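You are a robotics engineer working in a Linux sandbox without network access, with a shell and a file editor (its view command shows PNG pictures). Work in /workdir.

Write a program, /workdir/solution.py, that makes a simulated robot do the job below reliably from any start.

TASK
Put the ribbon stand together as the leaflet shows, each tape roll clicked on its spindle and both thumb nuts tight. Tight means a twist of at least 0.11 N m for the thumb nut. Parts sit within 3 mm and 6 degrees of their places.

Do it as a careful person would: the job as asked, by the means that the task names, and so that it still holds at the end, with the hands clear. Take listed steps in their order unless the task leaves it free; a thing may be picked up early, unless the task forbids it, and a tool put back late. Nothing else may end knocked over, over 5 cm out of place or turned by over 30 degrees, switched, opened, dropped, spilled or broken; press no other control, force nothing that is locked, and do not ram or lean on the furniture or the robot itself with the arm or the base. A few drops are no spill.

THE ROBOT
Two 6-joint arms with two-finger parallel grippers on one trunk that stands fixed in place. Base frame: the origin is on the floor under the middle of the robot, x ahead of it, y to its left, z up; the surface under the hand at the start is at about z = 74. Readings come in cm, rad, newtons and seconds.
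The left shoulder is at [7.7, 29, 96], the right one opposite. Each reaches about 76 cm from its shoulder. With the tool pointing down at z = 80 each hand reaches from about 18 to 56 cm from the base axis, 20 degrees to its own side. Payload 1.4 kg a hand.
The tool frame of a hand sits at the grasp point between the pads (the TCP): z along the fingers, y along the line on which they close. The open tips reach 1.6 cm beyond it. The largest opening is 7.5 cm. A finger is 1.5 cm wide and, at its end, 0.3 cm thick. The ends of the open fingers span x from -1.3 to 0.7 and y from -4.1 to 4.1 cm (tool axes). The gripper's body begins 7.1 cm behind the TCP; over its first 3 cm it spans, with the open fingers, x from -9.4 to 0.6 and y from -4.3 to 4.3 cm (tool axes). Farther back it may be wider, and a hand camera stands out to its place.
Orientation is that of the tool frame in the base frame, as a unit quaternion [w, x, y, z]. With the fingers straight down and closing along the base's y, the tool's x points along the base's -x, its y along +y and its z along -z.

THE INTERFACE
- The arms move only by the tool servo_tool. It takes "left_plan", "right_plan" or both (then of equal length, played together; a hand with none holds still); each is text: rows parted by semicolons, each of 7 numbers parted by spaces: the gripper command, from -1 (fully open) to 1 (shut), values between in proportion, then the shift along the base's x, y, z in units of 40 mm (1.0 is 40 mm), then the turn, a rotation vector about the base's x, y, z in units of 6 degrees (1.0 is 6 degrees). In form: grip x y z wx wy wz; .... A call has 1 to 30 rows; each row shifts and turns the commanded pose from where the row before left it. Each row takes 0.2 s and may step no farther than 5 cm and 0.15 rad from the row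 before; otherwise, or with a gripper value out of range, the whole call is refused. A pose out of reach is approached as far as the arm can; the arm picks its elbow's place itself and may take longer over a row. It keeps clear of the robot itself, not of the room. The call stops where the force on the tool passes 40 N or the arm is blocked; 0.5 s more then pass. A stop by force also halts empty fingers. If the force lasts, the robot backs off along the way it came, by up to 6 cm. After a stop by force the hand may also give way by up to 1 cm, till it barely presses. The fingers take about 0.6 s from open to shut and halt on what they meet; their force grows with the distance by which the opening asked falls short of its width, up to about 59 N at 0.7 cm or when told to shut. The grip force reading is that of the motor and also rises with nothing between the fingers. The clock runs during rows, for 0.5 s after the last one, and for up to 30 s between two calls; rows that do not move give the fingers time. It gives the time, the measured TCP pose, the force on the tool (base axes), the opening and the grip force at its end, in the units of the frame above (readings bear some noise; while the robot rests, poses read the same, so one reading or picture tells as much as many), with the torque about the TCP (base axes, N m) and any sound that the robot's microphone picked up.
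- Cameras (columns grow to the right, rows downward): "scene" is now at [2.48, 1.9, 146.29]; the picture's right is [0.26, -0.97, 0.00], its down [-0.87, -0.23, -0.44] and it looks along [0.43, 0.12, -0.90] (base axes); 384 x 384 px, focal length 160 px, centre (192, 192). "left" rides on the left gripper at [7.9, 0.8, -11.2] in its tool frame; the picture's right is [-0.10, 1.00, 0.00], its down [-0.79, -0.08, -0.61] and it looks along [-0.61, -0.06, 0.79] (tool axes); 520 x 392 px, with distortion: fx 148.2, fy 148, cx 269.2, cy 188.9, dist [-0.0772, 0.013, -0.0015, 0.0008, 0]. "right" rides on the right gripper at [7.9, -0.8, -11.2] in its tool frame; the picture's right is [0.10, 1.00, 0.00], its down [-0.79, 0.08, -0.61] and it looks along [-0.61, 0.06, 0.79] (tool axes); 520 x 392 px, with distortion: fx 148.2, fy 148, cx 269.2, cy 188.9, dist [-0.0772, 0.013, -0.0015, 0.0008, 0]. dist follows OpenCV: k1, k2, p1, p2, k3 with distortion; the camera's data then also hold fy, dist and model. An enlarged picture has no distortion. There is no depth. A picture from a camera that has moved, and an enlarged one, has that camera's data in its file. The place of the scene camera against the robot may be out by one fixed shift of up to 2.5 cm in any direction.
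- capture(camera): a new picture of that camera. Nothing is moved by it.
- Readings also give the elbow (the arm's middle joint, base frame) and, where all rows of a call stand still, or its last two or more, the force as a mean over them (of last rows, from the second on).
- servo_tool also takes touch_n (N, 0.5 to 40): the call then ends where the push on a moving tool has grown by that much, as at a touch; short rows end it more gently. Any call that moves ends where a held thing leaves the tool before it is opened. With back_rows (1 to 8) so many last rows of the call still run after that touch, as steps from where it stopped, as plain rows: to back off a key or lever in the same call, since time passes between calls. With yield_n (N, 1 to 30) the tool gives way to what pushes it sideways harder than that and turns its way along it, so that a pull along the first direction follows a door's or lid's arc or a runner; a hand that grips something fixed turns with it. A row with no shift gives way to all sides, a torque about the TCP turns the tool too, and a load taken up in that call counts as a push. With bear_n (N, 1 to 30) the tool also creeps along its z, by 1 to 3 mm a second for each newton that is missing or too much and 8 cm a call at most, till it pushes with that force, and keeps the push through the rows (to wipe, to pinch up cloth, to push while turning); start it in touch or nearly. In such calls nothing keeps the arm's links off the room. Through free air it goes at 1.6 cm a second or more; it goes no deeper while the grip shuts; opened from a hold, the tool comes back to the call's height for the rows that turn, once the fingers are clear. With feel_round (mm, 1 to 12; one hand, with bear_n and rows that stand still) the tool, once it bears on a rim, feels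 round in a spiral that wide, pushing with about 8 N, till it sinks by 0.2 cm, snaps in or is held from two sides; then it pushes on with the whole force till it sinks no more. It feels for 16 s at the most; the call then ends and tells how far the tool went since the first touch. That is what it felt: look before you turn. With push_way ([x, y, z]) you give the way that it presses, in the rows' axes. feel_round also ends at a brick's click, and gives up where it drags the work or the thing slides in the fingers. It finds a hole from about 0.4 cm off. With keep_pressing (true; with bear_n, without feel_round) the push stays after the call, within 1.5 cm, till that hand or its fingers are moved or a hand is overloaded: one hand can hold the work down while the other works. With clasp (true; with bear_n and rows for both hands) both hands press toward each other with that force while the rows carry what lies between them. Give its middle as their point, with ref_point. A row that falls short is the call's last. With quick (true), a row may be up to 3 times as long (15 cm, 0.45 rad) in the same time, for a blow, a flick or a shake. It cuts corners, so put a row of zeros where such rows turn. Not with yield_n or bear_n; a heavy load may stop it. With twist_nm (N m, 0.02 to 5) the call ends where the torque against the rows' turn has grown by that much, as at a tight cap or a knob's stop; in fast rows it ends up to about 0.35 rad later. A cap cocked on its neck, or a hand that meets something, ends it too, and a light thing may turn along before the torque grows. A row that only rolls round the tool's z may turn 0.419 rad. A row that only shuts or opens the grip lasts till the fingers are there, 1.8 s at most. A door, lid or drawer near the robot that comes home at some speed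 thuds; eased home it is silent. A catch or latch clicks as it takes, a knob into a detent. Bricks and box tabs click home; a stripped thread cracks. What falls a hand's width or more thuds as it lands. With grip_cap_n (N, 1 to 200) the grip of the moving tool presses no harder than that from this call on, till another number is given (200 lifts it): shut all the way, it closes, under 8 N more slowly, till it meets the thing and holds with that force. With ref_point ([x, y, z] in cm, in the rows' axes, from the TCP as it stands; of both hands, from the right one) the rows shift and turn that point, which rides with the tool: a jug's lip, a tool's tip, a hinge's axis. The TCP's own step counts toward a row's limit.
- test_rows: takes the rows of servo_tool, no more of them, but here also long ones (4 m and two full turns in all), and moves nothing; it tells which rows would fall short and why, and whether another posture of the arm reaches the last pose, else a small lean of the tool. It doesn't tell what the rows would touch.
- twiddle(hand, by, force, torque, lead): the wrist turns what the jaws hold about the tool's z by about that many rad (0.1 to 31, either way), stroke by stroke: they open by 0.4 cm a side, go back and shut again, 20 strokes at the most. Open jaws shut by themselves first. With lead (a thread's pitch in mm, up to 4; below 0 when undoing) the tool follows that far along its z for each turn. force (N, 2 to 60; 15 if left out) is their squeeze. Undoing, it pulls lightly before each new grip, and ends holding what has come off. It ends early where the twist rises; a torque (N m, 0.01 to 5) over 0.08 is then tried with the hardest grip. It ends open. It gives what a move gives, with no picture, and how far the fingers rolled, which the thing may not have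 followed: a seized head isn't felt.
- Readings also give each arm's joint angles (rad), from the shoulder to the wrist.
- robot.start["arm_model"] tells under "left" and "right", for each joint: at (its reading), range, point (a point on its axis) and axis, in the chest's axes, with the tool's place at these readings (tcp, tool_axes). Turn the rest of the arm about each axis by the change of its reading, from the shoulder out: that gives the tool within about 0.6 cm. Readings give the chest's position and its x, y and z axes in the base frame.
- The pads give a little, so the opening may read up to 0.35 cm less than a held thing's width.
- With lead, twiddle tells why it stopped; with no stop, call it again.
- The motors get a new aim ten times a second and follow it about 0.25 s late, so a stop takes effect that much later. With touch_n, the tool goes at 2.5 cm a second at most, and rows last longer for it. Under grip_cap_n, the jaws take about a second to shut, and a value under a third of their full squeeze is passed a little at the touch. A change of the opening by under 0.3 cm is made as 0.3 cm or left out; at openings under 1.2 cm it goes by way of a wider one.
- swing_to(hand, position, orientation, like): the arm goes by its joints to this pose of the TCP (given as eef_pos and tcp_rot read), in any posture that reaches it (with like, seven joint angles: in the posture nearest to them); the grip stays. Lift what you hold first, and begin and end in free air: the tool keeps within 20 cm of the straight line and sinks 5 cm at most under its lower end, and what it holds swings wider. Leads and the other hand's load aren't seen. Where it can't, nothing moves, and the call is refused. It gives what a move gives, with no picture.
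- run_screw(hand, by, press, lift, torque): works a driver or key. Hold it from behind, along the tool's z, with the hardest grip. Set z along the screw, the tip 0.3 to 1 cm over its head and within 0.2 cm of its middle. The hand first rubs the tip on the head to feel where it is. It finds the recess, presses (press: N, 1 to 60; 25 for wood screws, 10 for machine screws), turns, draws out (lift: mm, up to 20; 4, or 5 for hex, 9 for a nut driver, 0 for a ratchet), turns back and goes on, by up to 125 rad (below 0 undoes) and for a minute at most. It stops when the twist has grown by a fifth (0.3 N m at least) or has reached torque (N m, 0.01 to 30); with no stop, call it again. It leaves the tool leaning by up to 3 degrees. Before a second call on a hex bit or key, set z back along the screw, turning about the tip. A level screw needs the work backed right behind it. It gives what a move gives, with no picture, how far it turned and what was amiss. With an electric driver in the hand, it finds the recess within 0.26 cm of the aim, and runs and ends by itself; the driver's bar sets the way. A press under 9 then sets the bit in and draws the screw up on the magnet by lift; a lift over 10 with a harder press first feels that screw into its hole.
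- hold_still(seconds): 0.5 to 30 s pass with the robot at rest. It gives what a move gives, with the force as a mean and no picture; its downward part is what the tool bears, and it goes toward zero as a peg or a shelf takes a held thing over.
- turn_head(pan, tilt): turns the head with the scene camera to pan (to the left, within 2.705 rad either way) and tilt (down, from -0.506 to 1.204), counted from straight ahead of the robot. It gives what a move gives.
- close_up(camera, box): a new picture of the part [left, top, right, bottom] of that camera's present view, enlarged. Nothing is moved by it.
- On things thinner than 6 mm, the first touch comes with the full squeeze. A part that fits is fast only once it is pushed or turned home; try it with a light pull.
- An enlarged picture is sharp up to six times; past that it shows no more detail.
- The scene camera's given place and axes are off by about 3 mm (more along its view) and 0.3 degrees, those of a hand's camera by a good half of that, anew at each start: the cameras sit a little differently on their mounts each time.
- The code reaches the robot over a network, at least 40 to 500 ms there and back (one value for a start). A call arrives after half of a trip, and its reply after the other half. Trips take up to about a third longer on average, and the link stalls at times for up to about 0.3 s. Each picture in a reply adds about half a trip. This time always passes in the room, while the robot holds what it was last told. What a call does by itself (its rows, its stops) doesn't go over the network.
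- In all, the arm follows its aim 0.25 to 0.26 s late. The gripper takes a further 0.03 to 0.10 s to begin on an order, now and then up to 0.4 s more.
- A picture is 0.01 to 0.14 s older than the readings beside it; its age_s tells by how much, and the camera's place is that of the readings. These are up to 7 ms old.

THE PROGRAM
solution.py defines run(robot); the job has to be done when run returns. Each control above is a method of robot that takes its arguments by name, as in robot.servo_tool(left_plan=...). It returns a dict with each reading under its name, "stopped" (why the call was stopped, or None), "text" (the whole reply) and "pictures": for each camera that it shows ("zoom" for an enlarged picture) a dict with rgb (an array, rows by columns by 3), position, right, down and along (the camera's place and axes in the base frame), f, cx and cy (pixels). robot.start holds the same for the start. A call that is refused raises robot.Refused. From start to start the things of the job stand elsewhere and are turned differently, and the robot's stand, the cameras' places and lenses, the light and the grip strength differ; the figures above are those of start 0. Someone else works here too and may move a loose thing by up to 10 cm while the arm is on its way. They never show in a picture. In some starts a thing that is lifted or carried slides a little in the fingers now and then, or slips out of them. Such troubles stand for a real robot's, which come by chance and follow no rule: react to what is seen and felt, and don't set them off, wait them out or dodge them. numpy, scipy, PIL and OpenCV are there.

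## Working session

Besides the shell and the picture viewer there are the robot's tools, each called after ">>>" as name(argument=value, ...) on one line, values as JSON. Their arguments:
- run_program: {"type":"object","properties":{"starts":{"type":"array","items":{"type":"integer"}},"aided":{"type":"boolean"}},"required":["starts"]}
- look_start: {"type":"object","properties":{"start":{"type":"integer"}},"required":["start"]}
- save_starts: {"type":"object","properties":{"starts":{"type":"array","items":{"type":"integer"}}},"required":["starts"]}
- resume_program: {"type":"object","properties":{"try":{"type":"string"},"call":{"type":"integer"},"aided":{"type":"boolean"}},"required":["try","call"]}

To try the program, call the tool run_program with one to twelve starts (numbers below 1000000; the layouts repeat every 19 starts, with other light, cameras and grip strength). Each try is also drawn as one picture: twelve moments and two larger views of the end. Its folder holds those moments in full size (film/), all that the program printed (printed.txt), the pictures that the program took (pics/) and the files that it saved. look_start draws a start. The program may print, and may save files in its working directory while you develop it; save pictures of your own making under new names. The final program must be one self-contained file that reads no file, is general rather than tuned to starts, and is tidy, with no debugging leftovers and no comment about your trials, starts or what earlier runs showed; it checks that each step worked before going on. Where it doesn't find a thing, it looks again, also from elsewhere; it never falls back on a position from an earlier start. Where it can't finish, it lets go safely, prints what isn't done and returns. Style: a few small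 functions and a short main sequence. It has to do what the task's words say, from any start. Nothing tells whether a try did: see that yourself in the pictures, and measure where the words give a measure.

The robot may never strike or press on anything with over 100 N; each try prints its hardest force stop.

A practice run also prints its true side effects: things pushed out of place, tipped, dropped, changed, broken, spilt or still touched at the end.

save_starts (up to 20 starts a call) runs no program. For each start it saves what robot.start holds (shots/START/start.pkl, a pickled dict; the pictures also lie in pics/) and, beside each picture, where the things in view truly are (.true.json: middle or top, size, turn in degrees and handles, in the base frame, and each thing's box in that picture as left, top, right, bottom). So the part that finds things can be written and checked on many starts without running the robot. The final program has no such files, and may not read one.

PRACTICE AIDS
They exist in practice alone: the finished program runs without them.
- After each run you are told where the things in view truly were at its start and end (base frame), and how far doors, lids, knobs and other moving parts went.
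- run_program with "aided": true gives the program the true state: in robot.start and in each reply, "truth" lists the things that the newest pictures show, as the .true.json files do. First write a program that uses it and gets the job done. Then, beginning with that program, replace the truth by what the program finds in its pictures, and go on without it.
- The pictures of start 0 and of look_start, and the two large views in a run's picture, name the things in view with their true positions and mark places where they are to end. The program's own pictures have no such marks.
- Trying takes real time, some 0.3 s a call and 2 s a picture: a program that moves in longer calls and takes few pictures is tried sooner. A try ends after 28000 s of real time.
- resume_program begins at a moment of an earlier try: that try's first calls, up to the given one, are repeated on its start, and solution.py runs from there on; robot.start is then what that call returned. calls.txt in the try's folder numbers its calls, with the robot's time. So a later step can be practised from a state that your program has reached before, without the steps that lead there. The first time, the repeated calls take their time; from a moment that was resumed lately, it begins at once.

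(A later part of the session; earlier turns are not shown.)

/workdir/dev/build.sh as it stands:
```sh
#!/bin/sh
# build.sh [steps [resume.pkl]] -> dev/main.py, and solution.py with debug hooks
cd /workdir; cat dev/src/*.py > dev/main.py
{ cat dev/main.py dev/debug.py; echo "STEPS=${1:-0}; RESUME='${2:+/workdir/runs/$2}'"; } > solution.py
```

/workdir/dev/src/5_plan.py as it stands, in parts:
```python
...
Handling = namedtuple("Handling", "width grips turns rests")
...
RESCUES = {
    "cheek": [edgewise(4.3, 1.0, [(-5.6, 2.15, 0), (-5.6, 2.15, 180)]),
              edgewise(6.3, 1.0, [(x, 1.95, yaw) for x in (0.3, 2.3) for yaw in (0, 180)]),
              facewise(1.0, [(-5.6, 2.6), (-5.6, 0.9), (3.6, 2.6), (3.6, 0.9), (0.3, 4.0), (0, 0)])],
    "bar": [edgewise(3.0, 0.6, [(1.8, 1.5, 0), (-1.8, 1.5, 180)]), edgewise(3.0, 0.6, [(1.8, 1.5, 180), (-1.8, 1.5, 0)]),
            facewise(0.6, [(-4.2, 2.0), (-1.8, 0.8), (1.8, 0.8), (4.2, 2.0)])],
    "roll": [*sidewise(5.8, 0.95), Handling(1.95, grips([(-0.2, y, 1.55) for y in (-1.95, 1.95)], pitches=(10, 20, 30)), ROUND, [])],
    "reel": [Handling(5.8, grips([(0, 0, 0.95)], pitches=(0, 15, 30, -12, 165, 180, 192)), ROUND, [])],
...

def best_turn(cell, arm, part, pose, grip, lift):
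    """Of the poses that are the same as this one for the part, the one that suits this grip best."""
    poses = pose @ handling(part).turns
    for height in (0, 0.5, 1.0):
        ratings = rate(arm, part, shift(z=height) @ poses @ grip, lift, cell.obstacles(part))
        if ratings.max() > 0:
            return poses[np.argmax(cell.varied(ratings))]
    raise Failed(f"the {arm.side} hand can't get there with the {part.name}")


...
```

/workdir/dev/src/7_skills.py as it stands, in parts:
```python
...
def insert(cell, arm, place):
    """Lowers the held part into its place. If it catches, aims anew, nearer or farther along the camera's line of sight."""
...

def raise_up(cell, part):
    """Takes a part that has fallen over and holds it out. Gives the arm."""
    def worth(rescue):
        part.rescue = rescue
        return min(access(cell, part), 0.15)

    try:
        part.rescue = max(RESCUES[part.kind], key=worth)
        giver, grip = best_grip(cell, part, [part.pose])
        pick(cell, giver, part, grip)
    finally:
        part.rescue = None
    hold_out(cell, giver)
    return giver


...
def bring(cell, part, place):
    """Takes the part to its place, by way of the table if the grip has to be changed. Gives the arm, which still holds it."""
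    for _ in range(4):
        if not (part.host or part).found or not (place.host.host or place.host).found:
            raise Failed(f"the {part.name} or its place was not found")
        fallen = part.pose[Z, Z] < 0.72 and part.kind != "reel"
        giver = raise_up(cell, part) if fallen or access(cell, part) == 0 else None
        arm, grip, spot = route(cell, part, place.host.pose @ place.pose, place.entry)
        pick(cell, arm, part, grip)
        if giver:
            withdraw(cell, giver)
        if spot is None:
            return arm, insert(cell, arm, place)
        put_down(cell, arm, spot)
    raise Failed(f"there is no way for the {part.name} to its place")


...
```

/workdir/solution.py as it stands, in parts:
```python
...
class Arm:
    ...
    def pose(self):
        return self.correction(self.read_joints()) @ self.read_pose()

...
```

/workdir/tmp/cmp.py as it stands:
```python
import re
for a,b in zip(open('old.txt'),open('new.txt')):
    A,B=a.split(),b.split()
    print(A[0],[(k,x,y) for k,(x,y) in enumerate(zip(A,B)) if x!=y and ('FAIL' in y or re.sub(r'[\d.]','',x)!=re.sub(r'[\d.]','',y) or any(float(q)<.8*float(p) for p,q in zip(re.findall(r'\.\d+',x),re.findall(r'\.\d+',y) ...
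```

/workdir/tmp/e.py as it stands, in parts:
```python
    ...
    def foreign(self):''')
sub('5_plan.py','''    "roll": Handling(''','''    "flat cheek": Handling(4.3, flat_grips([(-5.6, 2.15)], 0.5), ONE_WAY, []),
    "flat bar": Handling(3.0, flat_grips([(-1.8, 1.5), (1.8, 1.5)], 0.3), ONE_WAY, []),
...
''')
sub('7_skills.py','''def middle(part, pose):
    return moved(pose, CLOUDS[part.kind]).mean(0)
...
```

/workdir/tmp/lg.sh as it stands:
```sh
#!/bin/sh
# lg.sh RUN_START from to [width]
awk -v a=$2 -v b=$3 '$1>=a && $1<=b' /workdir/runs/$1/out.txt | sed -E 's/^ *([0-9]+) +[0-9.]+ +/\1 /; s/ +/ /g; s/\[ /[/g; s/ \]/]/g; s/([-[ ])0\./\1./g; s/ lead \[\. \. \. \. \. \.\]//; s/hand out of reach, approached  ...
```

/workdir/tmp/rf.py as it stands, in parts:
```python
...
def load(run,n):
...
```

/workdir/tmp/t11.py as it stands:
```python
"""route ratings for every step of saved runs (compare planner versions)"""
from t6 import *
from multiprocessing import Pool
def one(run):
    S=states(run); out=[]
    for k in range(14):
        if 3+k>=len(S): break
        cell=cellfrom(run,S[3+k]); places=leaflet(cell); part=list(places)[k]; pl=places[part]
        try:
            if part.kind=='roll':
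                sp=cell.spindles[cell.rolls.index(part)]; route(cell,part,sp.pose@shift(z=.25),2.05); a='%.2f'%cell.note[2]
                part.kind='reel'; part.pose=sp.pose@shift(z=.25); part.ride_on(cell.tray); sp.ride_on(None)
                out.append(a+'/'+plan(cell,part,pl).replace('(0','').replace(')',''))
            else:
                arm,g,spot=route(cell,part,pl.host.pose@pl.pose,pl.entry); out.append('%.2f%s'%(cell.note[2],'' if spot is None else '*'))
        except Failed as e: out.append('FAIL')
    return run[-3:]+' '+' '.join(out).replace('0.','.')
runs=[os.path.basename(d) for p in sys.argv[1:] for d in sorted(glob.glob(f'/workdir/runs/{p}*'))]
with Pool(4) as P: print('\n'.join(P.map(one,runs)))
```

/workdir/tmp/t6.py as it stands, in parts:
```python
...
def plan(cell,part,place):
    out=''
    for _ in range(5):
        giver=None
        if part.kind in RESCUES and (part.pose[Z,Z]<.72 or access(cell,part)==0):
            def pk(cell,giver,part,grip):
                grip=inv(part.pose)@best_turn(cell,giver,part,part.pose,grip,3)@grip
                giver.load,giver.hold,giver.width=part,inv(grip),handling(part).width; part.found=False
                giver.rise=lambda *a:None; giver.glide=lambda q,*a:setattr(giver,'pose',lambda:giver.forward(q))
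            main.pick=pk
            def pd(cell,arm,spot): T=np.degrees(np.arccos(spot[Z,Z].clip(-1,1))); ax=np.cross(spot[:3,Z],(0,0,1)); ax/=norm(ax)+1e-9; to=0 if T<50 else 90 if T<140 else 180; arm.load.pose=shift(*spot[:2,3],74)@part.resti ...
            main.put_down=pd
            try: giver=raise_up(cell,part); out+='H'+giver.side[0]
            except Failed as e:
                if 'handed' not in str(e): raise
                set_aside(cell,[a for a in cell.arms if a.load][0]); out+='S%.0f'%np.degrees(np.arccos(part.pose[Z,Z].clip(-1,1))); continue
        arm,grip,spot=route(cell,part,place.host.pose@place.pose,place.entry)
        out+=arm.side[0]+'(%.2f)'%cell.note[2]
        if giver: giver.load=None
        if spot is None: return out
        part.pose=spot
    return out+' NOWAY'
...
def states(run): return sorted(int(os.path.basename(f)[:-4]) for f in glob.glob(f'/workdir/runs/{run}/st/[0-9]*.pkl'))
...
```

```bash
cd /workdir/tmp && sed -i 's/if part.kind in RESCUES and (part.pose\[Z,Z\]<.72 or access(cell,part)==0):/if part.pose[Z,Z]<.72 and part.kind!="reel" or access(cell,part)==0:/' t6.py && python3 - <<'E'
s=open('t11.py').read()
s=s.replace("S=states(run); out=[]","S={pickle.load(open(f'/workdir/runs/{run}/st/{n}.pkl','rb'))['step']:n for n in states(run)}; out=[]").replace("if 3+k>=len(S): break","if 4+k not in S: break").replace("S[3+k]","S[4+k]")
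open('t11.py','w').write(s)
E
export OMP_NUM_THREADS=1; cp main_053.py ../dev/main.py; python3 t11.py 053 050 > old.txt; cp new_main.py ../dev/main.py;  python3 t11.py 053 050 > new.txt; python3 cmp.py; echo; head -5 new.txt; grep -c FAIL new.txt
```

```text
529 []; 530 []; 531 []; 532 []; 533 []; 534 []; 535 []; 536 []; 537 []; 538 []; 539 []; 540 []; 503 []; 515 []; 518 []; 524 []; 525 []; 526 []; 527 []; 528 []; 
529 .59 .27 1.00* .55 .69/l.23l.74 .69/l.22l.74 .74 .65 .53 .53 .84 .50 .71 .33
530 .59 .44 .52 .63 .69/l.22l.72 .71/l.17l.72 .65 .54 .53 .53 .49 .11 .71 .24
531 .71 .43 .43 .62 .69/l.22l.74 .36/l.25l.74 .65 .81 .53 .32 .84 .65 .56 .71
532 .85 .44 .41 .62 .58/l.20l.72 .45/l.24l.72
533 .59 .44 .52 .63 .69/l.22l.72 .71/r.20r.65 .65 .55 .53 .53 .84 .65 .52 .71
0
```

```bash
cd /workdir && python3 - <<'E'
import pickle
s=pickle.load(open('runs/053_start532/st/601.pkl','rb')); print(s['step'],s['n']); s['step']=8; pickle.dump(s,open('runs/053_start532/st/x601.pkl','wb'))
E
sh dev/build.sh 9 053_start532/st/x601.pkl
cat >> solution.py <<'E'
_acc=access
def access(cell,part): return 0 if part.kind=='roll' and not part.rescue and part.pose[0,3]<23 else _acc(cell,part)
E
```

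```text
9 601
```

>>> resume_program(try="053_start532", call=601, aided=true)

```text
start 532: the program ran to its end; ended at 953 s after 323 calls; force stops 0; side effects: none; picture: runs/054_start532/film.png
truly, at the start (base frame, cm): ribbon stand base middle [43.7, 15.2, 78.3], turned 15.0 degrees; stand cheek middle [49.6, -10.6, 77.7], turned -90.0 degrees; stand cheek middle [49.5, -14.8, 77.7], turned -90.0 degrees; stand cheek middle [49.5, -19.0, 77.7], turned -90.0 degrees; tear bar middle [40.9, -15.7, 76.5], turned -90.0 degrees; tape spindle middle [36.2, -11.7, 77.0], turned -90.0 degrees; tape spindle middle [36.1, -19.2, 77.0], turned -90.0 degrees; pink ribbon spool middle [35.5, 44.8, 75.1], turned 28.0 degrees; gold ribbon spool middle [26.4, 33.9, 75.1], turned -58.0 degrees; purple ribbon spool middle [54.9, 37.1, 75.1], turned 141.0 degrees; teal ribbon spool middle [42.3, 32.5, 75.1], turned 143.0 degrees; spacer ring middle [30.2, -11.6, 77.0], turned -90.0 degrees; spacer ring middle [30.1, -19.1, 77.0], turned -90.0 degrees; red tape roll middle [23.2, 19.1, 74.9], turned -91.0 degrees; green tape roll middle [20.7, -3.2, 74.9], turned -67.0 degrees; thumb nut middle [30.8, 0.9, 74.9], turned -21.0 degrees
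truly, at the end (base frame, cm): ribbon stand base middle [41.1, 14.9, 78.3], turned 25.0 degrees; stand cheek middle [31.2, 9.7, 78.1], turned 25.0 degrees; stand cheek middle [34.4, 11.3, 78.1], turned 25.0 degrees; stand cheek middle [37.7, 12.8, 78.1], turned 25.0 degrees; tear bar middle [36.4, 7.1, 80.0], turned -155.0 degrees; tape spindle middle [32.0, 12.5, 80.2], turned -65.0 degrees; tape spindle middle [35.1, 14.1, 80.2], turned -65.0 degrees; pink ribbon spool middle [35.5, 44.8, 75.1], turned 28.0 degrees; gold ribbon spool middle [26.4, 33.9, 75.1], turned -58.0 degrees; purple ribbon spool middle [54.9, 37.1, 75.1], turned 141.0 degrees; teal ribbon spool middle [42.3, 32.5, 75.1], turned 143.0 degrees; spacer ring middle [30.2, -11.7, 77.0], turned -90.0 degrees; spacer ring middle [30.2, -19.1, 77.0], turned -90.0 degrees; red tape roll middle [32.0, 12.5, 80.2], turned 115.0 degrees; green tape roll middle [35.1, 14.1, 80.2], turned 116.0 degrees; thumb nut middle [30.8, 0.9, 74.9], turned -21.0 degrees
Setback: the red roll can't be handed over.
Setback: the green roll can't be handed over.
```

```bash
cd /workdir && sh tmp/lg.sh 054_start532 600 2000 150 | grep -E "route|TEXT|lower|pick \[|FAILED|SLID|RECOG|hold_out|set_aside|fit#.*roll" | head -50
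```

```text
604 fit#1 red roll 1.00 d [.06 -.12 .07 -.35 .39 .02] | true [21.7, 9.3, 74.9] y-88 t0 err [-1.45 -.26 .3]
607 lower [3] left -.01 err [-.06 .1 .01 .25 .03 .] F[-.3 -2.2 .2] lead [-.1 .2 -.2 .5 .4 .3]
608 fit#2 red roll 1.00 d [.02 .13 -.04 -.01 . .] | true [21.7, 9.3, 74.9] y-88 t0 err [-1.43 -.13 .26]
610 lower [2] left -.07 err [.11 -.08 .07 -.41 -.31 .04] F[-1.1 .5 .5] lead [.1 -. -.1 .1 .1 .3]
611 pick [10] [22.14 9.66 76.6] yaw -88 tilt 11 F[-.3 1.1 -.6] w 1.77
611 hold_out left
611 FAILED the red roll can't be handed over 
611 set_aside left
616 fit#3 red roll .98 d [-.22 -.18 .08 -.19 .24 -.16] | true [33.6, 26.3, 78.8] y-36 t0 err [-1.3 -.01 .04]
619 lower [3] left -.02 err [.1 . .02 -.23 -.12 .17] F[.8 -.6 1.4] lead [-.1 . .1 -.1 -.1 .2]
623 lower [4] left .72 err [.06 .02 -.76 .23 -.27 -.02] F[-1.3 .2 5.6] lead [.1 . -.3 .2 -.8 -.1]
633 route [0] red roll left spot None [.9 .9 .69] None
635 fit#4 red roll 1.00 d [-.16 .18 -.01 .21 .11 .] | true [33.7, 26.7, 74.9] y-37 t0 err [-1.28 .02 .04]
638 lower [3] left -.04 err [.11 -.01 .04 -.19 -.11 -.08] F[.7 -.2 1.6] lead [.1 -.1 -. -.4 .1 -.5]
639 fit#5 red roll 1.00 d [-.04 .03 -.01 -.02 .02 .01] | true [33.7, 26.7, 74.9] y-37 t0 err [-1.32 .05 .03]
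641 lower [2] left .00 err [-.03 .02 -. .27 -.1 .25] F[-.6 -.4 -.1] lead [.2 -. . -.3 -.1 -.4]
642 pick [9] [32.48 26.74 76.11] yaw 23 tilt 0 F[-.7 -.4 .3] w 5.7
651 fit#8 red roll .87 d [-.08 .04 .09 .39 .28 -.03] | true [36.0, -11.5, 81.4] y150 t2 err [-1.23 -.26 .31]
655 lower [4] left -.42 err [.07 -.25 .42 -.56 -.14 -.05] F[1.3 -2.6 -.3] lead [.1 -.1 .8 -.8 . .1]
657 fit#11 red roll .82 d [. .03 -.01 .21 -.17 .01] | true [35.9, -11.5, 79.3] y150 t2 err [-1.18 -.22 .43]
671 lower [14] left .10 err [-.04 -.03 -.1 -.28 -.16 .21] F[-.7 1.6 -.4] lead [. .2 .1 .1 .2 .1]
683 lower [12] left .62 err [-.04 .04 -.71 .38 .5 .07] F[-.4 -.8 1.5] lead [-.1 .3 -.4 .4 .8 .]
699 route [0] red roll right spot [48.41 4.91] [.39 .72 .17] .6893184533446577
706 lower [3] left .06 err [.1 -.05 -.06 -.05 -.07 -.05] F[-1.2 -.6 1.4] lead [-. -.2 -. -. .6 .4]
707 fit#13 red roll .81 d [.11 -.24 .04 -.26 -.12 -.03] | true [36.2, -11.7, 77.0] y150 t0 err [-1.3 -.54 -.2]
710 lower [3] left -.01 err [-. -.01 .01 .04 -.27 -.04] F[-.7 .2 .5] lead [-. -.3 .1 -.3 -. .1]
711 pick [12] [34.16 -12.06 77.44] yaw -15 tilt 50 F[-1. . .8] w 5.52
719 fit#14 red roll .81 d [.13 -.17 -.02 -.15 -.02 -.03] | true [49.8, 4.2, 80.6] y18 t89 err [-.8 -.37 .12]
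723 lower [4] left -.26 err [.06 -.1 .26 -.1 -.07 .09] F[.4 .1 -.1] lead [-.1 .1 -.1 -.3 .1 .3]
726 lower [3] left .75 err [-.2 -.11 -.86 -.85 .21 -.01] F[.9 1.1 -1.] lead [-.1 -.2 -.4 -.9 .3 .1]
729 route [0] red roll left spot None [.78 .72 .56] None
733 fit#15 red roll .94 d [-.17 .16 -.09 -.78 -.15 .24] | true [49.6, 4.5, 76.8] y16 t90 err [-1.1 -.34 .02]
737 lower [4] left .05 err [.06 .08 -.05 .2 .12 -.08] F[2.6 -.8 .4] lead [.1 .2 .2 -.2 -.2 -.3]
738 fit#16 red roll .92 d [.05 .17 .07 -.14 -.05 .17] | true [49.6, 4.5, 76.8] y16 t90 err [-1.04 -.17 .09]
743 lower [5] left -.09 err [.05 -.06 .09 .02 -.2 -.04] F[-1.8 .2 -.9] lead [.1 .4 -.1 .3 . -.1]
744 pick [15] [48.55 4.55 77.8] yaw -73 tilt 13 F[.5 -.5 .2] w 5.52
752 fit#19 red roll .94 d [-.06 -.18 .04 -.24 .15 -.05] | true [32.0, 12.3, 86.3] y118 t89 err [-1.17 -.08 .08]
756 lower [4] left .01 err [-.13 .05 -.01 .02 -.11 .01] F[. .4 1.1] lead [-.1 .1 -.2 .5 .1 .3]
758 fit#22 red roll .93 d [-.05 .03 .01 -.04 .01 -.05] | true [32.0, 12.4, 84.3] y115 t90 err [-1.13 .05 .09]
765 lower [7] left .04 err [-.01 .06 -.04 -.1 -.07 .12] F[.1 -.2 .7] lead [. .2 -.3 .7 .3 .]
772 lower [7] left .81 err [.04 .06 -.93 .02 -.16 .34] F[.6 .4 3.4] lead [.2 . -.4 .6 -.4 .6]
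777 fit#25 red roll .85 d [.01 -.04 .07 -2.53 -1.41 -.01] | true [32.0, 12.5, 80.2] y115 t90 err [-1.22 -.04 .08]
781 fit#26 green roll .99 d [-.33 -.02 -.12 .57 .23 .13] | true [20.7, -3.2, 74.9] y-67 t0 err [-1.48 -.31 -.07]
784 lower [3] left -.03 err [-.1 -.07 .03 -.15 .03 .09] F[1.1 2.5 -.2] lead [.1 .1 -. .1 .1 -.2]
785 fit#27 green roll .96 d [.09 -.12 .03 .07 . .02] | true [20.7, -3.2, 74.9] y-67 t0 err [-1.39 -.43 -.04]
787 lower [2] left .07 err [-.01 .02 -.07 -.25 -.29 -.15] F[-3.4 -1.8 -.2] lead [-. .2 . -.2 -.2 -.1]
788 pick [11] [21.3 -3.61 76.46] yaw 105 tilt 31 F[.3 -.3 .1] w 1.75
788 hold_out right
788 FAILED the green roll can't be handed over 
788 set_aside right
```

```bash
cd /workdir && python3 - <<'E'
import sys; sys.path.insert(0,'dev'); from sub import sub
sub('5_plan.py','Handling(1.95, grips','Handling(1.9, grips')
sub('5_plan.py','''def best_turn(cell''','''def rescue_for(cell, part):
    """Another handling for a part that has fallen over, or that the usual grips can hardly get at. Else None."""
    def worth(rescue):
        part.rescue = rescue
        rating, part.rescue = access(cell, part), None
        return min(rating if rescue else 3 * rating, 0.15)

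    upright = part.pose[Z, Z] > 0.72 or part.kind == "reel"
    return max([None] * upright + RESCUES[part.kind], key=worth)


def best_turn(cell''')
sub('7_skills.py','''def raise_up(cell, part):
    """Takes a part that has fallen over and holds it out. Gives the arm."""
    def worth(rescue):
        part.rescue = rescue
        return min(access(cell, part), 0.15)

    try:
        part.rescue = max(RESCUES[part.kind], key=worth)
''','''def raise_up(cell, part, rescue):
    """Takes a part in an unusual grip and holds it out. Gives the arm."""
    try:
        part.rescue = rescue
''','''        fallen = part.pose[Z, Z] < 0.72 and part.kind != "reel"
        giver = raise_up(cell, part) if fallen or access(cell, part) == 0 else None
''','''        rescue = rescue_for(cell, part)
        giver = raise_up(cell, part, rescue) if rescue else None
''')
s=open('tmp/t6.py').read()
s=s.replace('if part.pose[Z,Z]<.72 and part.kind!="reel" or access(cell,part)==0:','if (rescue:=rescue_for(cell,part)):').replace('raise_up(cell,part)','raise_up(cell,part,rescue)')
open('tmp/t6.py','w').write(s)
E
sh dev/build.sh 8 053_start532/st/x601.pkl; cat runs/05[03]*/out.txt runs/047*/out.txt | grep " route " | sed -E 's/.*\] (.*) (left|right) spot .*\[ *([0-9.]+) +([0-9.]+) +([0-9.]+) *\].*/\3 \1/' | sort -n | head -8 | tr '\n' ';'; cd tmp; python3 t6.py cheek bar reel nut spool ring roll 2>&1 | cut -c1-200
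```

```text
0.11 pink spool;0.11 pink spool;0.14 green roll;0.16 green roll;0.17 green roll;0.17 green roll;0.17 red roll;0.19 green roll;Traceback (most recent call last):
  File "/workdir/tmp/t6.py", line 48, in <module>
    try: o.append(plan(cell,part,places[part]))
                  ~~~~^^^^^^^^^^^^^^^^^^^^^^^^
  File "/workdir/tmp/t6.py", line 16, in plan
    if (rescue:=rescue_for(cell,part)):
                ~~~~~~~~~~^^^^^^^^^^^
  File "/workdir/dev/main.py", line 861, in rescue_for
    return max([None] * upright + RESCUES[part.kind], key=worth)
               ~~~~~~~^~~~~~~~~
TypeError: can't multiply sequence by non-int of type 'numpy.bool'
```

>>> resume_program(try="053_start532", call=601, aided=false)

```text
start 532: the program ran to its end; ended at 655 s after 105 calls; force stops 0; side effects: none; picture: runs/055_start532/film.png
truly, at the start (base frame, cm): ribbon stand base middle [43.7, 15.2, 78.3], turned 15.0 degrees; stand cheek middle [49.6, -10.6, 77.7], turned -90.0 degrees; stand cheek middle [49.5, -14.8, 77.7], turned -90.0 degrees; stand cheek middle [49.5, -19.0, 77.7], turned -90.0 degrees; tear bar middle [40.9, -15.7, 76.5], turned -90.0 degrees; tape spindle middle [36.2, -11.7, 77.0], turned -90.0 degrees; tape spindle middle [36.1, -19.2, 77.0], turned -90.0 degrees; pink ribbon spool middle [35.5, 44.8, 75.1], turned 28.0 degrees; gold ribbon spool middle [26.4, 33.9, 75.1], turned -58.0 degrees; purple ribbon spool middle [54.9, 37.1, 75.1], turned 141.0 degrees; teal ribbon spool middle [42.3, 32.5, 75.1], turned 143.0 degrees; spacer ring middle [30.2, -11.6, 77.0], turned -90.0 degrees; spacer ring middle [30.1, -19.1, 77.0], turned -90.0 degrees; red tape roll middle [23.2, 19.1, 74.9], turned -91.0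 degrees; green tape roll middle [20.7, -3.2, 74.9], turned -67.0 degrees; thumb nut middle [30.8, 0.9, 74.9], turned -21.0 degrees
truly, at the end (base frame, cm): ribbon stand base middle [41.1, 14.9, 78.3], turned 25.0 degrees; stand cheek middle [31.2, 9.8, 78.1], turned 26.0 degrees; stand cheek middle [34.4, 11.3, 78.1], turned 26.0 degrees; stand cheek middle [37.7, 12.9, 78.1], turned 26.0 degrees; tear bar middle [36.5, 7.2, 80.0], turned -154.0 degrees; tape spindle middle [36.1, -11.7, 77.0], turned -90.0 degrees; tape spindle middle [36.1, -19.2, 77.0], turned -90.0 degrees; pink ribbon spool middle [35.5, 44.8, 75.1], turned 28.0 degrees; gold ribbon spool middle [26.4, 33.9, 75.1], turned -58.0 degrees; purple ribbon spool middle [54.9, 37.1, 75.1], turned 141.0 degrees; teal ribbon spool middle [42.3, 32.5, 75.1], turned 143.0 degrees; spacer ring middle [30.1, -11.6, 77.0], turned -90.0 degrees; spacer ring middle [30.1, -19.1, 77.0], turned -90.0 degrees; red tape roll middle [21.7, 9.3, 74.9], turned -88.0 degrees; green tape roll middle [20.7, -3.2, 74.9], turned -67.0 degrees; thumb nut middle [30.8, 0.9, 74.9], turned -21.0 degrees
Setback: can't multiply sequence by non-int of type 'numpy.bool'.
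Setback: can't multiply sequence by non-int of type 'numpy.bool'.
Setback: can't multiply sequence by non-int of type 'numpy.bool'.
Setback: can't multiply sequence by non-int of type 'numpy.bool'.
Setback: can't multiply sequence by non-int of type 'numpy.bool'.
Setback: can't multiply sequence by non-int of type 'numpy.bool'.
Setback: can't multiply sequence by non-int of type 'numpy.bool'.
Setback: can't multiply sequence by non-int of type 'numpy.bool'.
Setback: can't multiply sequence by non-int of type 'numpy.bool'.
Setback: can't multiply sequence by non-int of type 'numpy.bool'.
Setback: can't multiply sequence by non-int of type 'numpy.bool'.
Setback: can't multiply sequence by non-int of type 'numpy.bool'.
Setback: can't multiply sequence by non-int of type 'numpy.bool'.
Setback: can't multiply sequence by non-int of type 'numpy.bool'.
```

```bash
cd /workdir && python3 - <<'E'
import sys; sys.path.insert(0,'dev'); from sub import sub
sub('5_plan.py','''    upright = part.pose[Z, Z] > 0.72 or part.kind == "reel"
    return max([None] * upright + RESCUES''','''    usual = [None] if part.pose[Z, Z] > 0.72 or part.kind == "reel" else []
    return max(usual + RESCUES''')
E
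sh dev/build.sh 8 053_start532/st/x601.pkl; cd tmp; python3 t6.py cheek bar reel nut spool ring roll 2>&1 | cut -c1-200
```

```text
cheek 90 S90Hrl(0.95)l(0.55) | S90S90Hlr(0.07) | FAIL no hand  | Hlr(0.69)r(0.48) | Hlr(0.35) | S90Hlr(0.83)r(0.30)
cheek -90 Hlr(0.10)r(0.23)l(0.55) | Hlr(0.31)r(0.13) | Hlr(0.72)r(0.83)l(0.52) | Hlr(0.82)l(0.55) | Hlr(0.41)l(0.32) | Hlr(0.54)r(0.30)
bar 90 Hlr(0.45) | Hlr(0.31) | Hrl(0.09) | Hrl(0.76)l(0.66) | Hlr(0.46) | Hrl(0.43)
bar -90 Hlr(0.79)r(0.56) | Hlr(0.36) | Hrl(0.85)l(0.66) | Hrl(0.55) | Hlr(0.49) | Hlr(0.16)
bar 180 S90Hlr(0.74)r(0.56) | S90Hlr(0.19) | S180S90Hlr(0.57)r(0.63) | S90Hrl(0.61)l(0.66) | S90Hlr(0.77)r(0.57) | S180S90Hrl(0.48)
reel 12 r(0.10)r(0.45) | l(0.10)l(0.72) | r(0.17)r(0.56) | r(0.27)r(0.54) | l(0.13) | l(0.23)l(0.72)
reel 168 l(0.26)l(0.72) | l(0.26)l(0.72) | r(0.13)r(0.65) | r(0.33)l(0.63) | l(0.10)l(0.72) | l(0.26)l(0.72)
reel 90 r(0.20) | l(0.47) | r(0.42) | l(0.72) | l(0.69) | r(0.14)
nut 180 S90S0l(0.71) | S90S90S0l(0.71) | S90S0l(0.43) | S90S0l(0.71) | S90S0l(0.71) | S90S0l(0.71)
nut 90 S0l(0.71) | S0r(0.54) | S0r(0.71) | S90S0l(0.39) | S90S90S90S0l(0.71) | S90S0l(0.39)
spool 90 S90S90S0l(0.43) | Hlr(0.20) | S0r(0.75) | S0l(0.56) | S90S0l(0.78) | S90S0l(0.78)
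spool 25 l(0.89) | l(0.90) | r(0.84) | r(0.47) | l(0.54) | l(0.90)
ring 90 S90S0l(0.27) | S0l(0.09) | S0r(0.09) | S90S0l(0.27) | S90S90S90S0l(0.27) | S0r(0.09)
ring 25 r(0.12) | l(0.38) | r(0.10) | l(0.18) | l(0.41) | l(0.40)
roll 90 S0r(0.38)l(0.58)l(0.58)l(0.58) NOWAY | S0l(0.42)l(0.58)l(0.58)l(0.58) NOWAY | S0r(0.26)l(0.58)l(0.58)l(0.58) NOWAY | S90S0r(0.29)r(0.58)l(0.58) NOWAY | S90S0l(0.58)l(0.58)l(0.58) NOWAY | S90S0
```

>>> resume_program(try="053_start532", call=601, aided=false)

```text
start 532: the program ran to its end; ended at 783 s after 163 calls; force stops 0; side effects: none; picture: runs/056_start532/film.png
truly, at the start (base frame, cm): ribbon stand base middle [43.7, 15.2, 78.3], turned 15.0 degrees; stand cheek middle [49.6, -10.6, 77.7], turned -90.0 degrees; stand cheek middle [49.5, -14.8, 77.7], turned -90.0 degrees; stand cheek middle [49.5, -19.0, 77.7], turned -90.0 degrees; tear bar middle [40.9, -15.7, 76.5], turned -90.0 degrees; tape spindle middle [36.2, -11.7, 77.0], turned -90.0 degrees; tape spindle middle [36.1, -19.2, 77.0], turned -90.0 degrees; pink ribbon spool middle [35.5, 44.8, 75.1], turned 28.0 degrees; gold ribbon spool middle [26.4, 33.9, 75.1], turned -58.0 degrees; purple ribbon spool middle [54.9, 37.1, 75.1], turned 141.0 degrees; teal ribbon spool middle [42.3, 32.5, 75.1], turned 143.0 degrees; spacer ring middle [30.2, -11.6, 77.0], turned -90.0 degrees; spacer ring middle [30.1, -19.1, 77.0], turned -90.0 degrees; red tape roll middle [23.2, 19.1, 74.9], turned -91.0 degrees; green tape roll middle [20.7, -3.2, 74.9], turned -67.0 degrees; thumb nut middle [30.8, 0.9, 74.9], turned -21.0 degrees
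truly, at the end (base frame, cm): ribbon stand base middle [41.1, 14.9, 78.3], turned 25.0 degrees; stand cheek middle [31.2, 9.7, 78.1], turned 26.0 degrees; stand cheek middle [34.4, 11.3, 78.1], turned 25.0 degrees; stand cheek middle [37.7, 12.8, 78.1], turned 25.0 degrees; tear bar middle [36.4, 7.1, 80.0], turned -155.0 degrees; tape spindle middle [32.0, 12.5, 80.2], turned -65.0 degrees; tape spindle middle [36.1, -19.2, 77.0], turned -90.0 degrees; pink ribbon spool middle [35.5, 44.8, 75.1], turned 28.0 degrees; gold ribbon spool middle [26.4, 33.9, 75.1], turned -58.0 degrees; purple ribbon spool middle [54.9, 37.1, 75.1], turned 141.0 degrees; teal ribbon spool middle [42.3, 32.5, 75.1], turned 143.0 degrees; spacer ring middle [30.1, -11.6, 77.0], turned -90.0 degrees; spacer ring middle [30.1, -19.1, 77.0], turned -90.0 degrees; red tape roll middle [32.0, 12.5, 80.2], turned 115.0 degrees; green tape roll middle [20.7, -3.2, 74.9], turned -67.0 degrees; thumb nut middle [30.8, 0.9, 74.9], turned -21.0 degrees
Setback: the red roll can't be handed over.
```

```bash
cd /workdir
cp -r dev/src tmp/src_056; cat dev/src/1_geometry.py dev/src/2_vision.py
```

```text
"""Puts the ribbon stand together as its leaflet shows. Lengths are in cm, angles in degrees, poses are 4 x 4."""
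from collections import namedtuple
from functools import reduce

import cv2
import numpy as np
from numpy.linalg import inv, norm
from scipy.optimize import least_squares
from scipy.spatial import cKDTree
from scipy.spatial.transform import Rotation

X, Y, Z = 0, 1, 2
TABLE = 74.0


class Failed(Exception):
    """A step did not work."""


def ranked(entries):
    """Entries that begin with a score, from the highest."""
    return sorted(entries, key=lambda entry: -entry[0])


def best(entries):
    return ranked(entries)[0]


# ---------------------------------------------------------------- poses

def shift(x=0.0, y=0.0, z=0.0):
    pose = np.zeros(np.broadcast(x, y, z).shape + (4, 4)) + np.eye(4)
    pose[..., 0, 3], pose[..., 1, 3], pose[..., 2, 3] = x, y, z
    return pose


def turn(axis, angle):
    pose, angle, i, j = shift(np.zeros(np.shape(angle))), np.radians(angle), (axis + 1) % 3, (axis + 2) % 3
    pose[..., i, i] = pose[..., j, j] = np.cos(angle)
    pose[..., j, i], pose[..., i, j] = np.sin(angle), -np.sin(angle)
    return pose


def screw(step):
    """The pose for a shift and a rotation vector."""
    pose = shift(*step[:3])
    pose[:3, :3] = Rotation.from_rotvec(step[3:], degrees=True).as_matrix()
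    return pose


def between(a, b):
    """The shift and the rotation vector that lead from pose a to pose b."""
    return np.r_[(b - a)[:3, 3], Rotation.from_matrix(b[:3, :3] @ a[:3, :3].T).as_rotvec(degrees=True)]


def stepped(pose, step):
    """The pose after a shift and a turn about its own origin."""
    return shift(*pose[:3, 3]) @ screw(step) @ shift(*-pose[:3, 3]) @ pose


def moved(pose, points):
    return points @ np.swapaxes(pose[..., :3, :3], -1, -2) + pose[..., None, :3, 3]


def thinned(points, spacing):
    return points[np.unique(points // spacing, axis=0, return_index=True)[1]]


def levelled(pose, measured):
    """The pose, only shifted sideways and turned about the upright to match a measured one."""
    return stepped(pose, between(pose, measured) * (1, 1, 0, 0, 0, 1))


def heading(pose):
    return np.degrees(np.arctan2(pose[..., 1, 0], pose[..., 0, 0]))


def pointing_down(pitch=0.0):
    """A tool whose fingers point down and, by the pitch, toward +x. Its camera is on the -x side."""
    return turn(Y, 180 - np.asarray(pitch))


# ---------------------------------------------------------------- shapes

class Prism:
    """A counterclockwise outline drawn out along z. With no height it is a mere line on an upward face."""

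    def __init__(self, outline, low, high, frame=np.eye(4)):
        self.outline, self.low, self.high, self.frame = np.array(outline, float), low, high, frame
        corners = np.c_[self.outline, np.zeros(len(outline))]
        sides = np.roll(corners, -1, 0) - corners
        up = np.array([0, 0, 1.0])
        normals = np.cross(sides, up) / norm(sides, axis=1)[:, None]
        edges = []
        for corner, side, normal, before in zip(corners, sides, normals, np.roll(normals, 1, 0)):
            lines = [(corner + high * up, side, up, normal if high > low else up)]
            if high > low:
                lines += [(corner + low * up, side, -up, normal), (corner + low * up, (high - low) * up, before, normal)]
            for start, way, one, other in lines:
                count = int(norm(way) / 0.25) + 1
                edges += [(start + way * (k + 0.5) / count, way / norm(way), one, other) for k in range(count)]
        self.edges = moved_edges(frame, np.array(edges))

    def cloud(self):
        points, middle = self.edges[:, 0], self.edges[:, 0].mean(0)
        inward = (middle - points) @ self.frame[:3, :2] @ self.frame[:3, :2].T
        return np.vstack([points + share * inward for share in np.arange(0, 1, 0.2)])

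    def hides(self, eye, points):
        """Which of the points this prism hides from the eye."""
        eye, points = moved(inv(self.frame), eye[None]), moved(inv(self.frame), points)
        rays = points - eye
        ends = np.clip(np.sort((np.array([self.low, self.high]) - eye[0, 2]) / (rays[:, 2:] + 1e-9)), 0, 1)
        corner = self.outline - eye[0, :2]
        side = np.roll(corner, -1, 0) - corner
        across = rays[:, :1] * side[:, 1] - rays[:, 1:2] * side[:, 0] + 1e-12
        on_ray = (corner[:, 0] * side[:, 1] - corner[:, 1] * side[:, 0]) / across
        on_side = (corner[:, 0] * rays[:, 1:2] - corner[:, 1] * rays[:, :1]) / across
        beyond = (on_side >= 0) & (on_side < 1) & (on_ray > ends[:, :1])
        return (ends[:, 0] < ends[:, 1]) & ((beyond.sum(1) % 2 == 1) | (beyond & (on_ray < ends[:, 1:])).any(1))


def moved_edges(pose, edges):
    """An edge sample holds a point, the edge's direction and the normals of the two faces that meet there."""
    edges = edges @ pose[:3, :3].T
    edges[:, 0] += pose[:3, 3]
    return edges


def circle(radius, count=48):
    angles = np.linspace(0, 2 * np.pi, count, endpoint=False)
    return np.c_[np.cos(angles), np.sin(angles)] * np.reshape(radius, (-1, 1))


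def rectangle(x, y):
    return np.array([(x, y), (-x, y), (-x, -y), (x, -y)])


def rounded(x, y, radius):
    arc = circle(radius, 24)
    return np.vstack([np.roll(arc, -6 * k, 0)[:7] + corner for k, corner in enumerate(rectangle(x - radius, y - radius))])


def rings(height, *radii, frame=np.eye(4)):
    return [Prism(circle(radius), height, height, frame) for radius in radii]


def spindle_shape(z):
    return [Prism(circle(r), z + low, z + high) for r, low, high in
            ((0.275, -0.5, 0), (1.6, 0, 0.25), (1.25, 0.25, 2.2), (0.275, 2.3, 2.8))]


UPRIGHT = turn(X, 90)
SLOTS, POSTS, ROW = (-11.2, -7.6, -4.0), (1.8, 9.3), 0.5
PLATE, POST_TOP, TRAY_TOP = 2.2, 8.6, 1.8
CHEEK = [(-3, -1.2), (3, -1.2), (3, 0), (4.7, 0), (4.3, 3.2), (2.7, 5.1), (1.85, 5.1), (1.65, 4.9), (1.65, 3.65), (0.95, 3.65),
         (0.95, 4.9), (0.75, 5.1), (-0.15, 5.1), (-2.3, 2.7), (-4.2, 2.7), (-4.6, 4.3), (-5.0, 4.3), (-5.2, 4.1), (-5.2, 3.3),
         (-6.0, 3.3), (-6.0, 4.1), (-6.2, 4.3), (-6.5, 4.3), (-6.5, 0), (-3, 0)]
BAR_NOTCH = [(-0.78, 0), (-0.58, 0.2), (-0.58, 1.05), (0.58, 1.05), (0.58, 0.2), (0.78, 0)]
BAR = [(-4.9, 0), *((x + u, v) for x in (-3.6, 0, 3.6) for u, v in BAR_NOTCH), (4.9, 0), (4.9, 2.6), (-4.9, 2.6)]
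ROLL = [Prism(circle(2.9), 0, 1.9), *rings(1.9, 1.47), *rings(0, 1.47, frame=turn(X, 180))]
SHAPES = {
    "base": [Prism(rounded(13.46, 6.46, 1.2), 0.2, PLATE),
             *(Prism(rectangle(0.67, 3.17) + (x, ROW), PLATE, PLATE) for x in SLOTS),
             *(Prism(circle(r) + (x, ROW), low, high) for x in POSTS for r, low, high in ((0.5, PLATE, 7.3), (0.3, 7.4, POST_TOP)))],
    "tray": [Prism(rounded(7.8, 14.8, 1.0), 0, TRAY_TOP)],
    "cheek": [Prism(CHEEK, -0.5, 0.5, UPRIGHT)],
    "bar": [Prism(BAR, -0.293, 0.293, UPRIGHT), Prism(rectangle(4.9, 0.32), 2.6, 3)],
    "spindle": spindle_shape(0),
    "roll": ROLL,
    "reel": ROLL + spindle_shape(-0.25),
    "spool": [Prism(circle(2.9), 0, 0.12), Prism(circle(2.76), 0.12, 2.08), Prism(circle(2.9), 2.08, 2.2),
              *rings(2.2, 1.71), *rings(2.05, 0.57)],
    "ring": [Prism(circle(2.0), 0, 0.8), *rings(0.8, 0.62), *rings(0, 0.62, frame=turn(X, 180))],
    "nut": [Prism(circle(np.tile([1.52, 1.45, 1.42, 1.45], 12)), 0.42, 1.6), Prism(circle(1.16), 0, 0.42),
            *rings(0, 0.36, frame=turn(X, 180))],
}
ROBOT_PLATE = Prism(rectangle(6, 60) + (10, 0), 79.3, 85.3)
CLOUDS = {kind: thinned(np.vstack([prism.cloud() for prism in prisms]), 0.35) for kind, prisms in SHAPES.items()}


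class Part:
    """A thing of the job. The parts that ride on it move with it."""

    def __init__(self, name, kind, colour):
        self.name, self.kind, self.colour = name, kind, colour
        self.pose, self.found, self.host, self.riders, self.rescue = np.eye(4), False, None, [], None

    def move_to(self, pose):
        for rider in self.riders:
            rider.move_to(pose @ inv(self.pose) @ rider.pose)
        self.pose = pose

    def ride_on(self, host):
        if self.host:
            self.host.riders.remove(self)
        if host:
            host.riders.append(self)
        self.host = host

    def lose(self):
        self.ride_on(None)
        self.found = False

    def middle(self, pose):
        return moved(pose, CLOUDS[self.kind]).mean(0)

    def resting(self, attitude):
        """Its pose when it rests in this attitude on the origin."""
        return shift(*-self.middle(attitude)[:2], -moved(attitude, CLOUDS[self.kind])[:, Z].min()) @ attitude

    def size(self):
        return norm(CLOUDS[self.kind] - CLOUDS[self.kind].mean(0), axis=1).max()

    def edges(self):
        """Its own and its riders' edge samples, in its own frame."""
        return np.vstack([prism.edges for prism in SHAPES[self.kind]] +
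                         [moved_edges(inv(self.pose) @ rider.pose, rider.edges()) for rider in self.riders])

    def cloud(self):
        """Points all over it and its riders, in its own frame."""
        return np.vstack([CLOUDS[self.kind]] + [moved(inv(self.pose) @ rider.pose, rider.cloud()) for rider in self.riders])

    def solids(self, pose):
        """Its own and its riders' solid prisms with their poses, if it stood at this pose."""
        return [(prism, pose) for prism in SHAPES[self.kind] if prism.high > prism.low] + \
               [solid for rider in self.riders for solid in rider.solids(pose @ inv(self.pose) @ rider.pose)]

# ---------------------------------------------------------------- measuring in pictures

def camera_pose(picture):
    pose = shift(*picture["position"])
    pose[:3, :3] = Rotation.from_matrix(np.c_[picture["right"], picture["down"], picture["along"]]).as_matrix()
    return pose


def sample(image, pixels):
    u, v = np.moveaxis(np.float32(pixels - 0.5), -1, 0)
    return cv2.remap(image, u, v, cv2.INTER_LINEAR)


class View:
    """An undistorted picture, the pose of its camera, what of the robot is before it, and the direction of the edges in it."""

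    def __init__(self, picture, pose, fingers=()):
        self.rgb, self.pose, self.blinds = np.float32(picture["rgb"]), pose, [(ROBOT_PLATE, shift(0.5)), *fingers]
        self.focal, self.centre = picture["f"], np.array([picture["cx"], picture["cy"]])
        tones = cv2.GaussianBlur(np.sqrt(self.rgb + 8), (0, 0), 1.0)
        tones += tones - tones.mean(2, keepdims=True)
        du, dv = cv2.Sobel(tones, -1, 1, 0), cv2.Sobel(tones, -1, 0, 1)
        uu, vv, uv = (du * du).sum(2), (dv * dv).sum(2), (du * dv).sum(2)
        self.grain = np.dstack([uu - vv, 2 * uv]) / (uu + vv + 6 * np.median(uu + vv) + 0.3)[..., None]

    def pixels(self, points, pose=np.eye(4)):
        local = moved(inv(self.pose) @ pose, points)
        return self.centre + self.focal * local[..., :2] / np.maximum(local[..., 2:], 0.1)

    def shows(self, pixels, border=4):
        return ((pixels > border) & (pixels < np.array(self.rgb.shape[1::-1]) - border)).all(-1)

    def visible(self, edges, pose, solids):
        """An even choice of the edge samples that show in this picture if their part stands at this pose."""
        points, _, one, other = np.swapaxes(moved_edges(pose, edges), 0, 1)
        eye, pixels, bend = self.pose[:3, 3], self.pixels(points), (one * other).sum(1)
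        front = [((eye - points) * normal).sum(1) > 0 for normal in (one, other)]
        keep = np.flatnonzero(self.shows(pixels) & ((front[0] ^ front[1]) | front[0] & ((bend < 0.8) | (bend > 0.9999))))
        keep = keep[np.unique(pixels[keep] // 5 @ (1, 1000), return_index=True)[1]]
        for prism, place in solids + self.blinds:
            lifted = points[keep] + 0.04 * (one + other)[keep]
            keep = keep[~prism.hides(inv(place)[:3] @ self.pose[:, 3], moved(inv(place), lifted))]
        return edges[keep]

    def traces(self, edges, poses):
        """Where the samples fall at the first pose, their normals, and their shifts toward the other poses."""
        pixels = self.pixels(edges[:, 0], poses)
        ways = self.pixels(edges[:, 0] + 0.01 * edges[:, 1], poses[0]) - pixels[0]
        return pixels[0], ways[:, ::-1] * (1, -1) / (norm(ways, axis=1)[:, None] + 1e-9), pixels[1:] - pixels[0]

    def agreement(self, pixels, normals, blur):
        """How well edges with these normals agree with the picture at these pixels, from -1 to 1."""
        doubled = np.c_[normals[:, 0] ** 2 - normals[:, 1] ** 2, 2 * normals[:, 0] * normals[:, 1]]
        return np.einsum("sni,ni->sn", sample(cv2.GaussianBlur(self.grain, (0, 0), blur), pixels), np.float32(doubled))

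    def nearest_edges(self, pixels, normals, reach):
        """How far along each normal the picture's edge lies, and how much to trust it."""
        steps = np.arange(-reach - 2, reach + 2.1, 0.5)
        lines = pixels + steps[:, None, None] * normals
        colours = sum(sample(self.rgb, lines + side * normals[:, ::-1] * (1, -1)) for side in (-1.5, 0, 1.5))
        slopes = norm(colours[3:] + colours[2:-1] - colours[1:-2] - colours[:-3], axis=2)
        steps, each = steps[1:-2] + 0.25, np.arange(len(pixels))
        peaks = (slopes[1:-1] >= slopes[2:]) & (slopes[1:-1] >= slopes[:-2])
        best = 1 + (peaks * slopes[1:-1] * np.exp(-(steps[1:-1, None] / reach) ** 2)).argmax(0)
        before, peak, after = (slopes[best + k, each] for k in (-1, 0, 1))
        offsets = steps[best] + np.clip(0.25 * (before - after) / np.minimum(before - 2 * peak + after, -1e-6), -0.5, 0.5)
        trust = self.agreement((pixels + offsets[:, None] * normals)[None], normals, 0.7)[0]
        return offsets, np.clip(trust, 0, 1) * peaks[best - 1, each]


def doubt(pose, *sources):
    """The spread of a pose in its own frame. A source is a frame with the spreads along and about its axes."""
    total = np.eye(6) * 1e-6
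    for frame, spreads in sources:
        local = inv(pose) @ frame
        steps = np.array([between(np.eye(4), local @ screw(step) @ inv(local)) for step in 0.01 * np.diag(spreads)]) / 0.01
        total += steps.T @ steps
    return np.linalg.cholesky(total)


def balance(normals):
    """Weights that give a few edges of one direction nearly as much say as many of another."""
    weights = 1 / (((normals @ normals.T) ** 8).sum(1) + 0.05 * len(normals))
    return weights / weights.mean()


def fit(views, part, pose, spread, others=()):
    """Lays the part's edges on those in the pictures. Gives its pose and the share of its edges that were found."""
    edges, random, guess = part.edges(), np.random.default_rng(0), np.zeros(6)

    def visible():
        here = pose @ screw(spread @ guess)
        shown = [(view, view.visible(edges, here, part.solids(here) + list(others))) for view in views]
        return [(view, some) for view, some in shown if len(some) >= 15]

    def traces(shown):
        poses = np.array([pose @ screw(spread @ (guess + step)) for step in 0.01 * np.eye(7, 6, -1)])
        for view, some in shown:
            pixels, normals, shifts = view.traces(some, poses)
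            yield view, pixels, normals, shifts / 0.01, (shifts * normals).sum(2).T / 0.01, balance(normals)

    scale, shown = np.inf, visible()
    while shown and scale > 2.5:
        lines = list(traces([(view, some[::len(some) // 300 + 1]) for view, some in shown]))
        slopes = np.vstack([line[4] * np.sqrt(line[5])[:, None] for line in lines])
        effect = slopes.T @ slopes / len(slopes)
        steps = random.normal(size=(1500, 6)) @ np.linalg.cholesky(1.5 * inv(np.eye(6) + effect / scale ** 2)).T
        steps[0], scale = 0, min(scale, np.sqrt(np.trace(effect))) * 0.42
        scores = sum(view.agreement(pixels + np.tensordot(steps, shifts, 1), normals, np.clip(scale / 2, 1, 12)) @ weights
                     for view, pixels, normals, shifts, _, weights in lines)
        guess += steps[np.argmax(scores / (scores.std() + 1e-9) - 0.08 * ((guess + steps) ** 2).sum(1))]
    shown, found = visible(), 0.0
    for reach in (5, 4, 3, 2, 2) if shown else ():
        lines = [(slopes, weights, *view.nearest_edges(pixels, normals, reach)) for view, pixels, normals, _, slopes, weights in traces(shown)]
        slopes, weights, offsets, trust = (np.concatenate(column) for column in zip(*lines))
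        step = np.zeros(6)
        for _ in range(4):
            misses = offsets - slopes @ step
            weighted = slopes.T * weights * trust / (1 + (3 * misses / reach) ** 2) * min(4, 300 / len(trust))
            step = np.linalg.solve(weighted @ slopes + np.eye(6), weighted @ offsets - guess)
        guess += step
        found = np.average((trust > 0.3) & (abs(misses) < 1.5), weights=weights)
    return pose @ screw(spread @ guess), found
```

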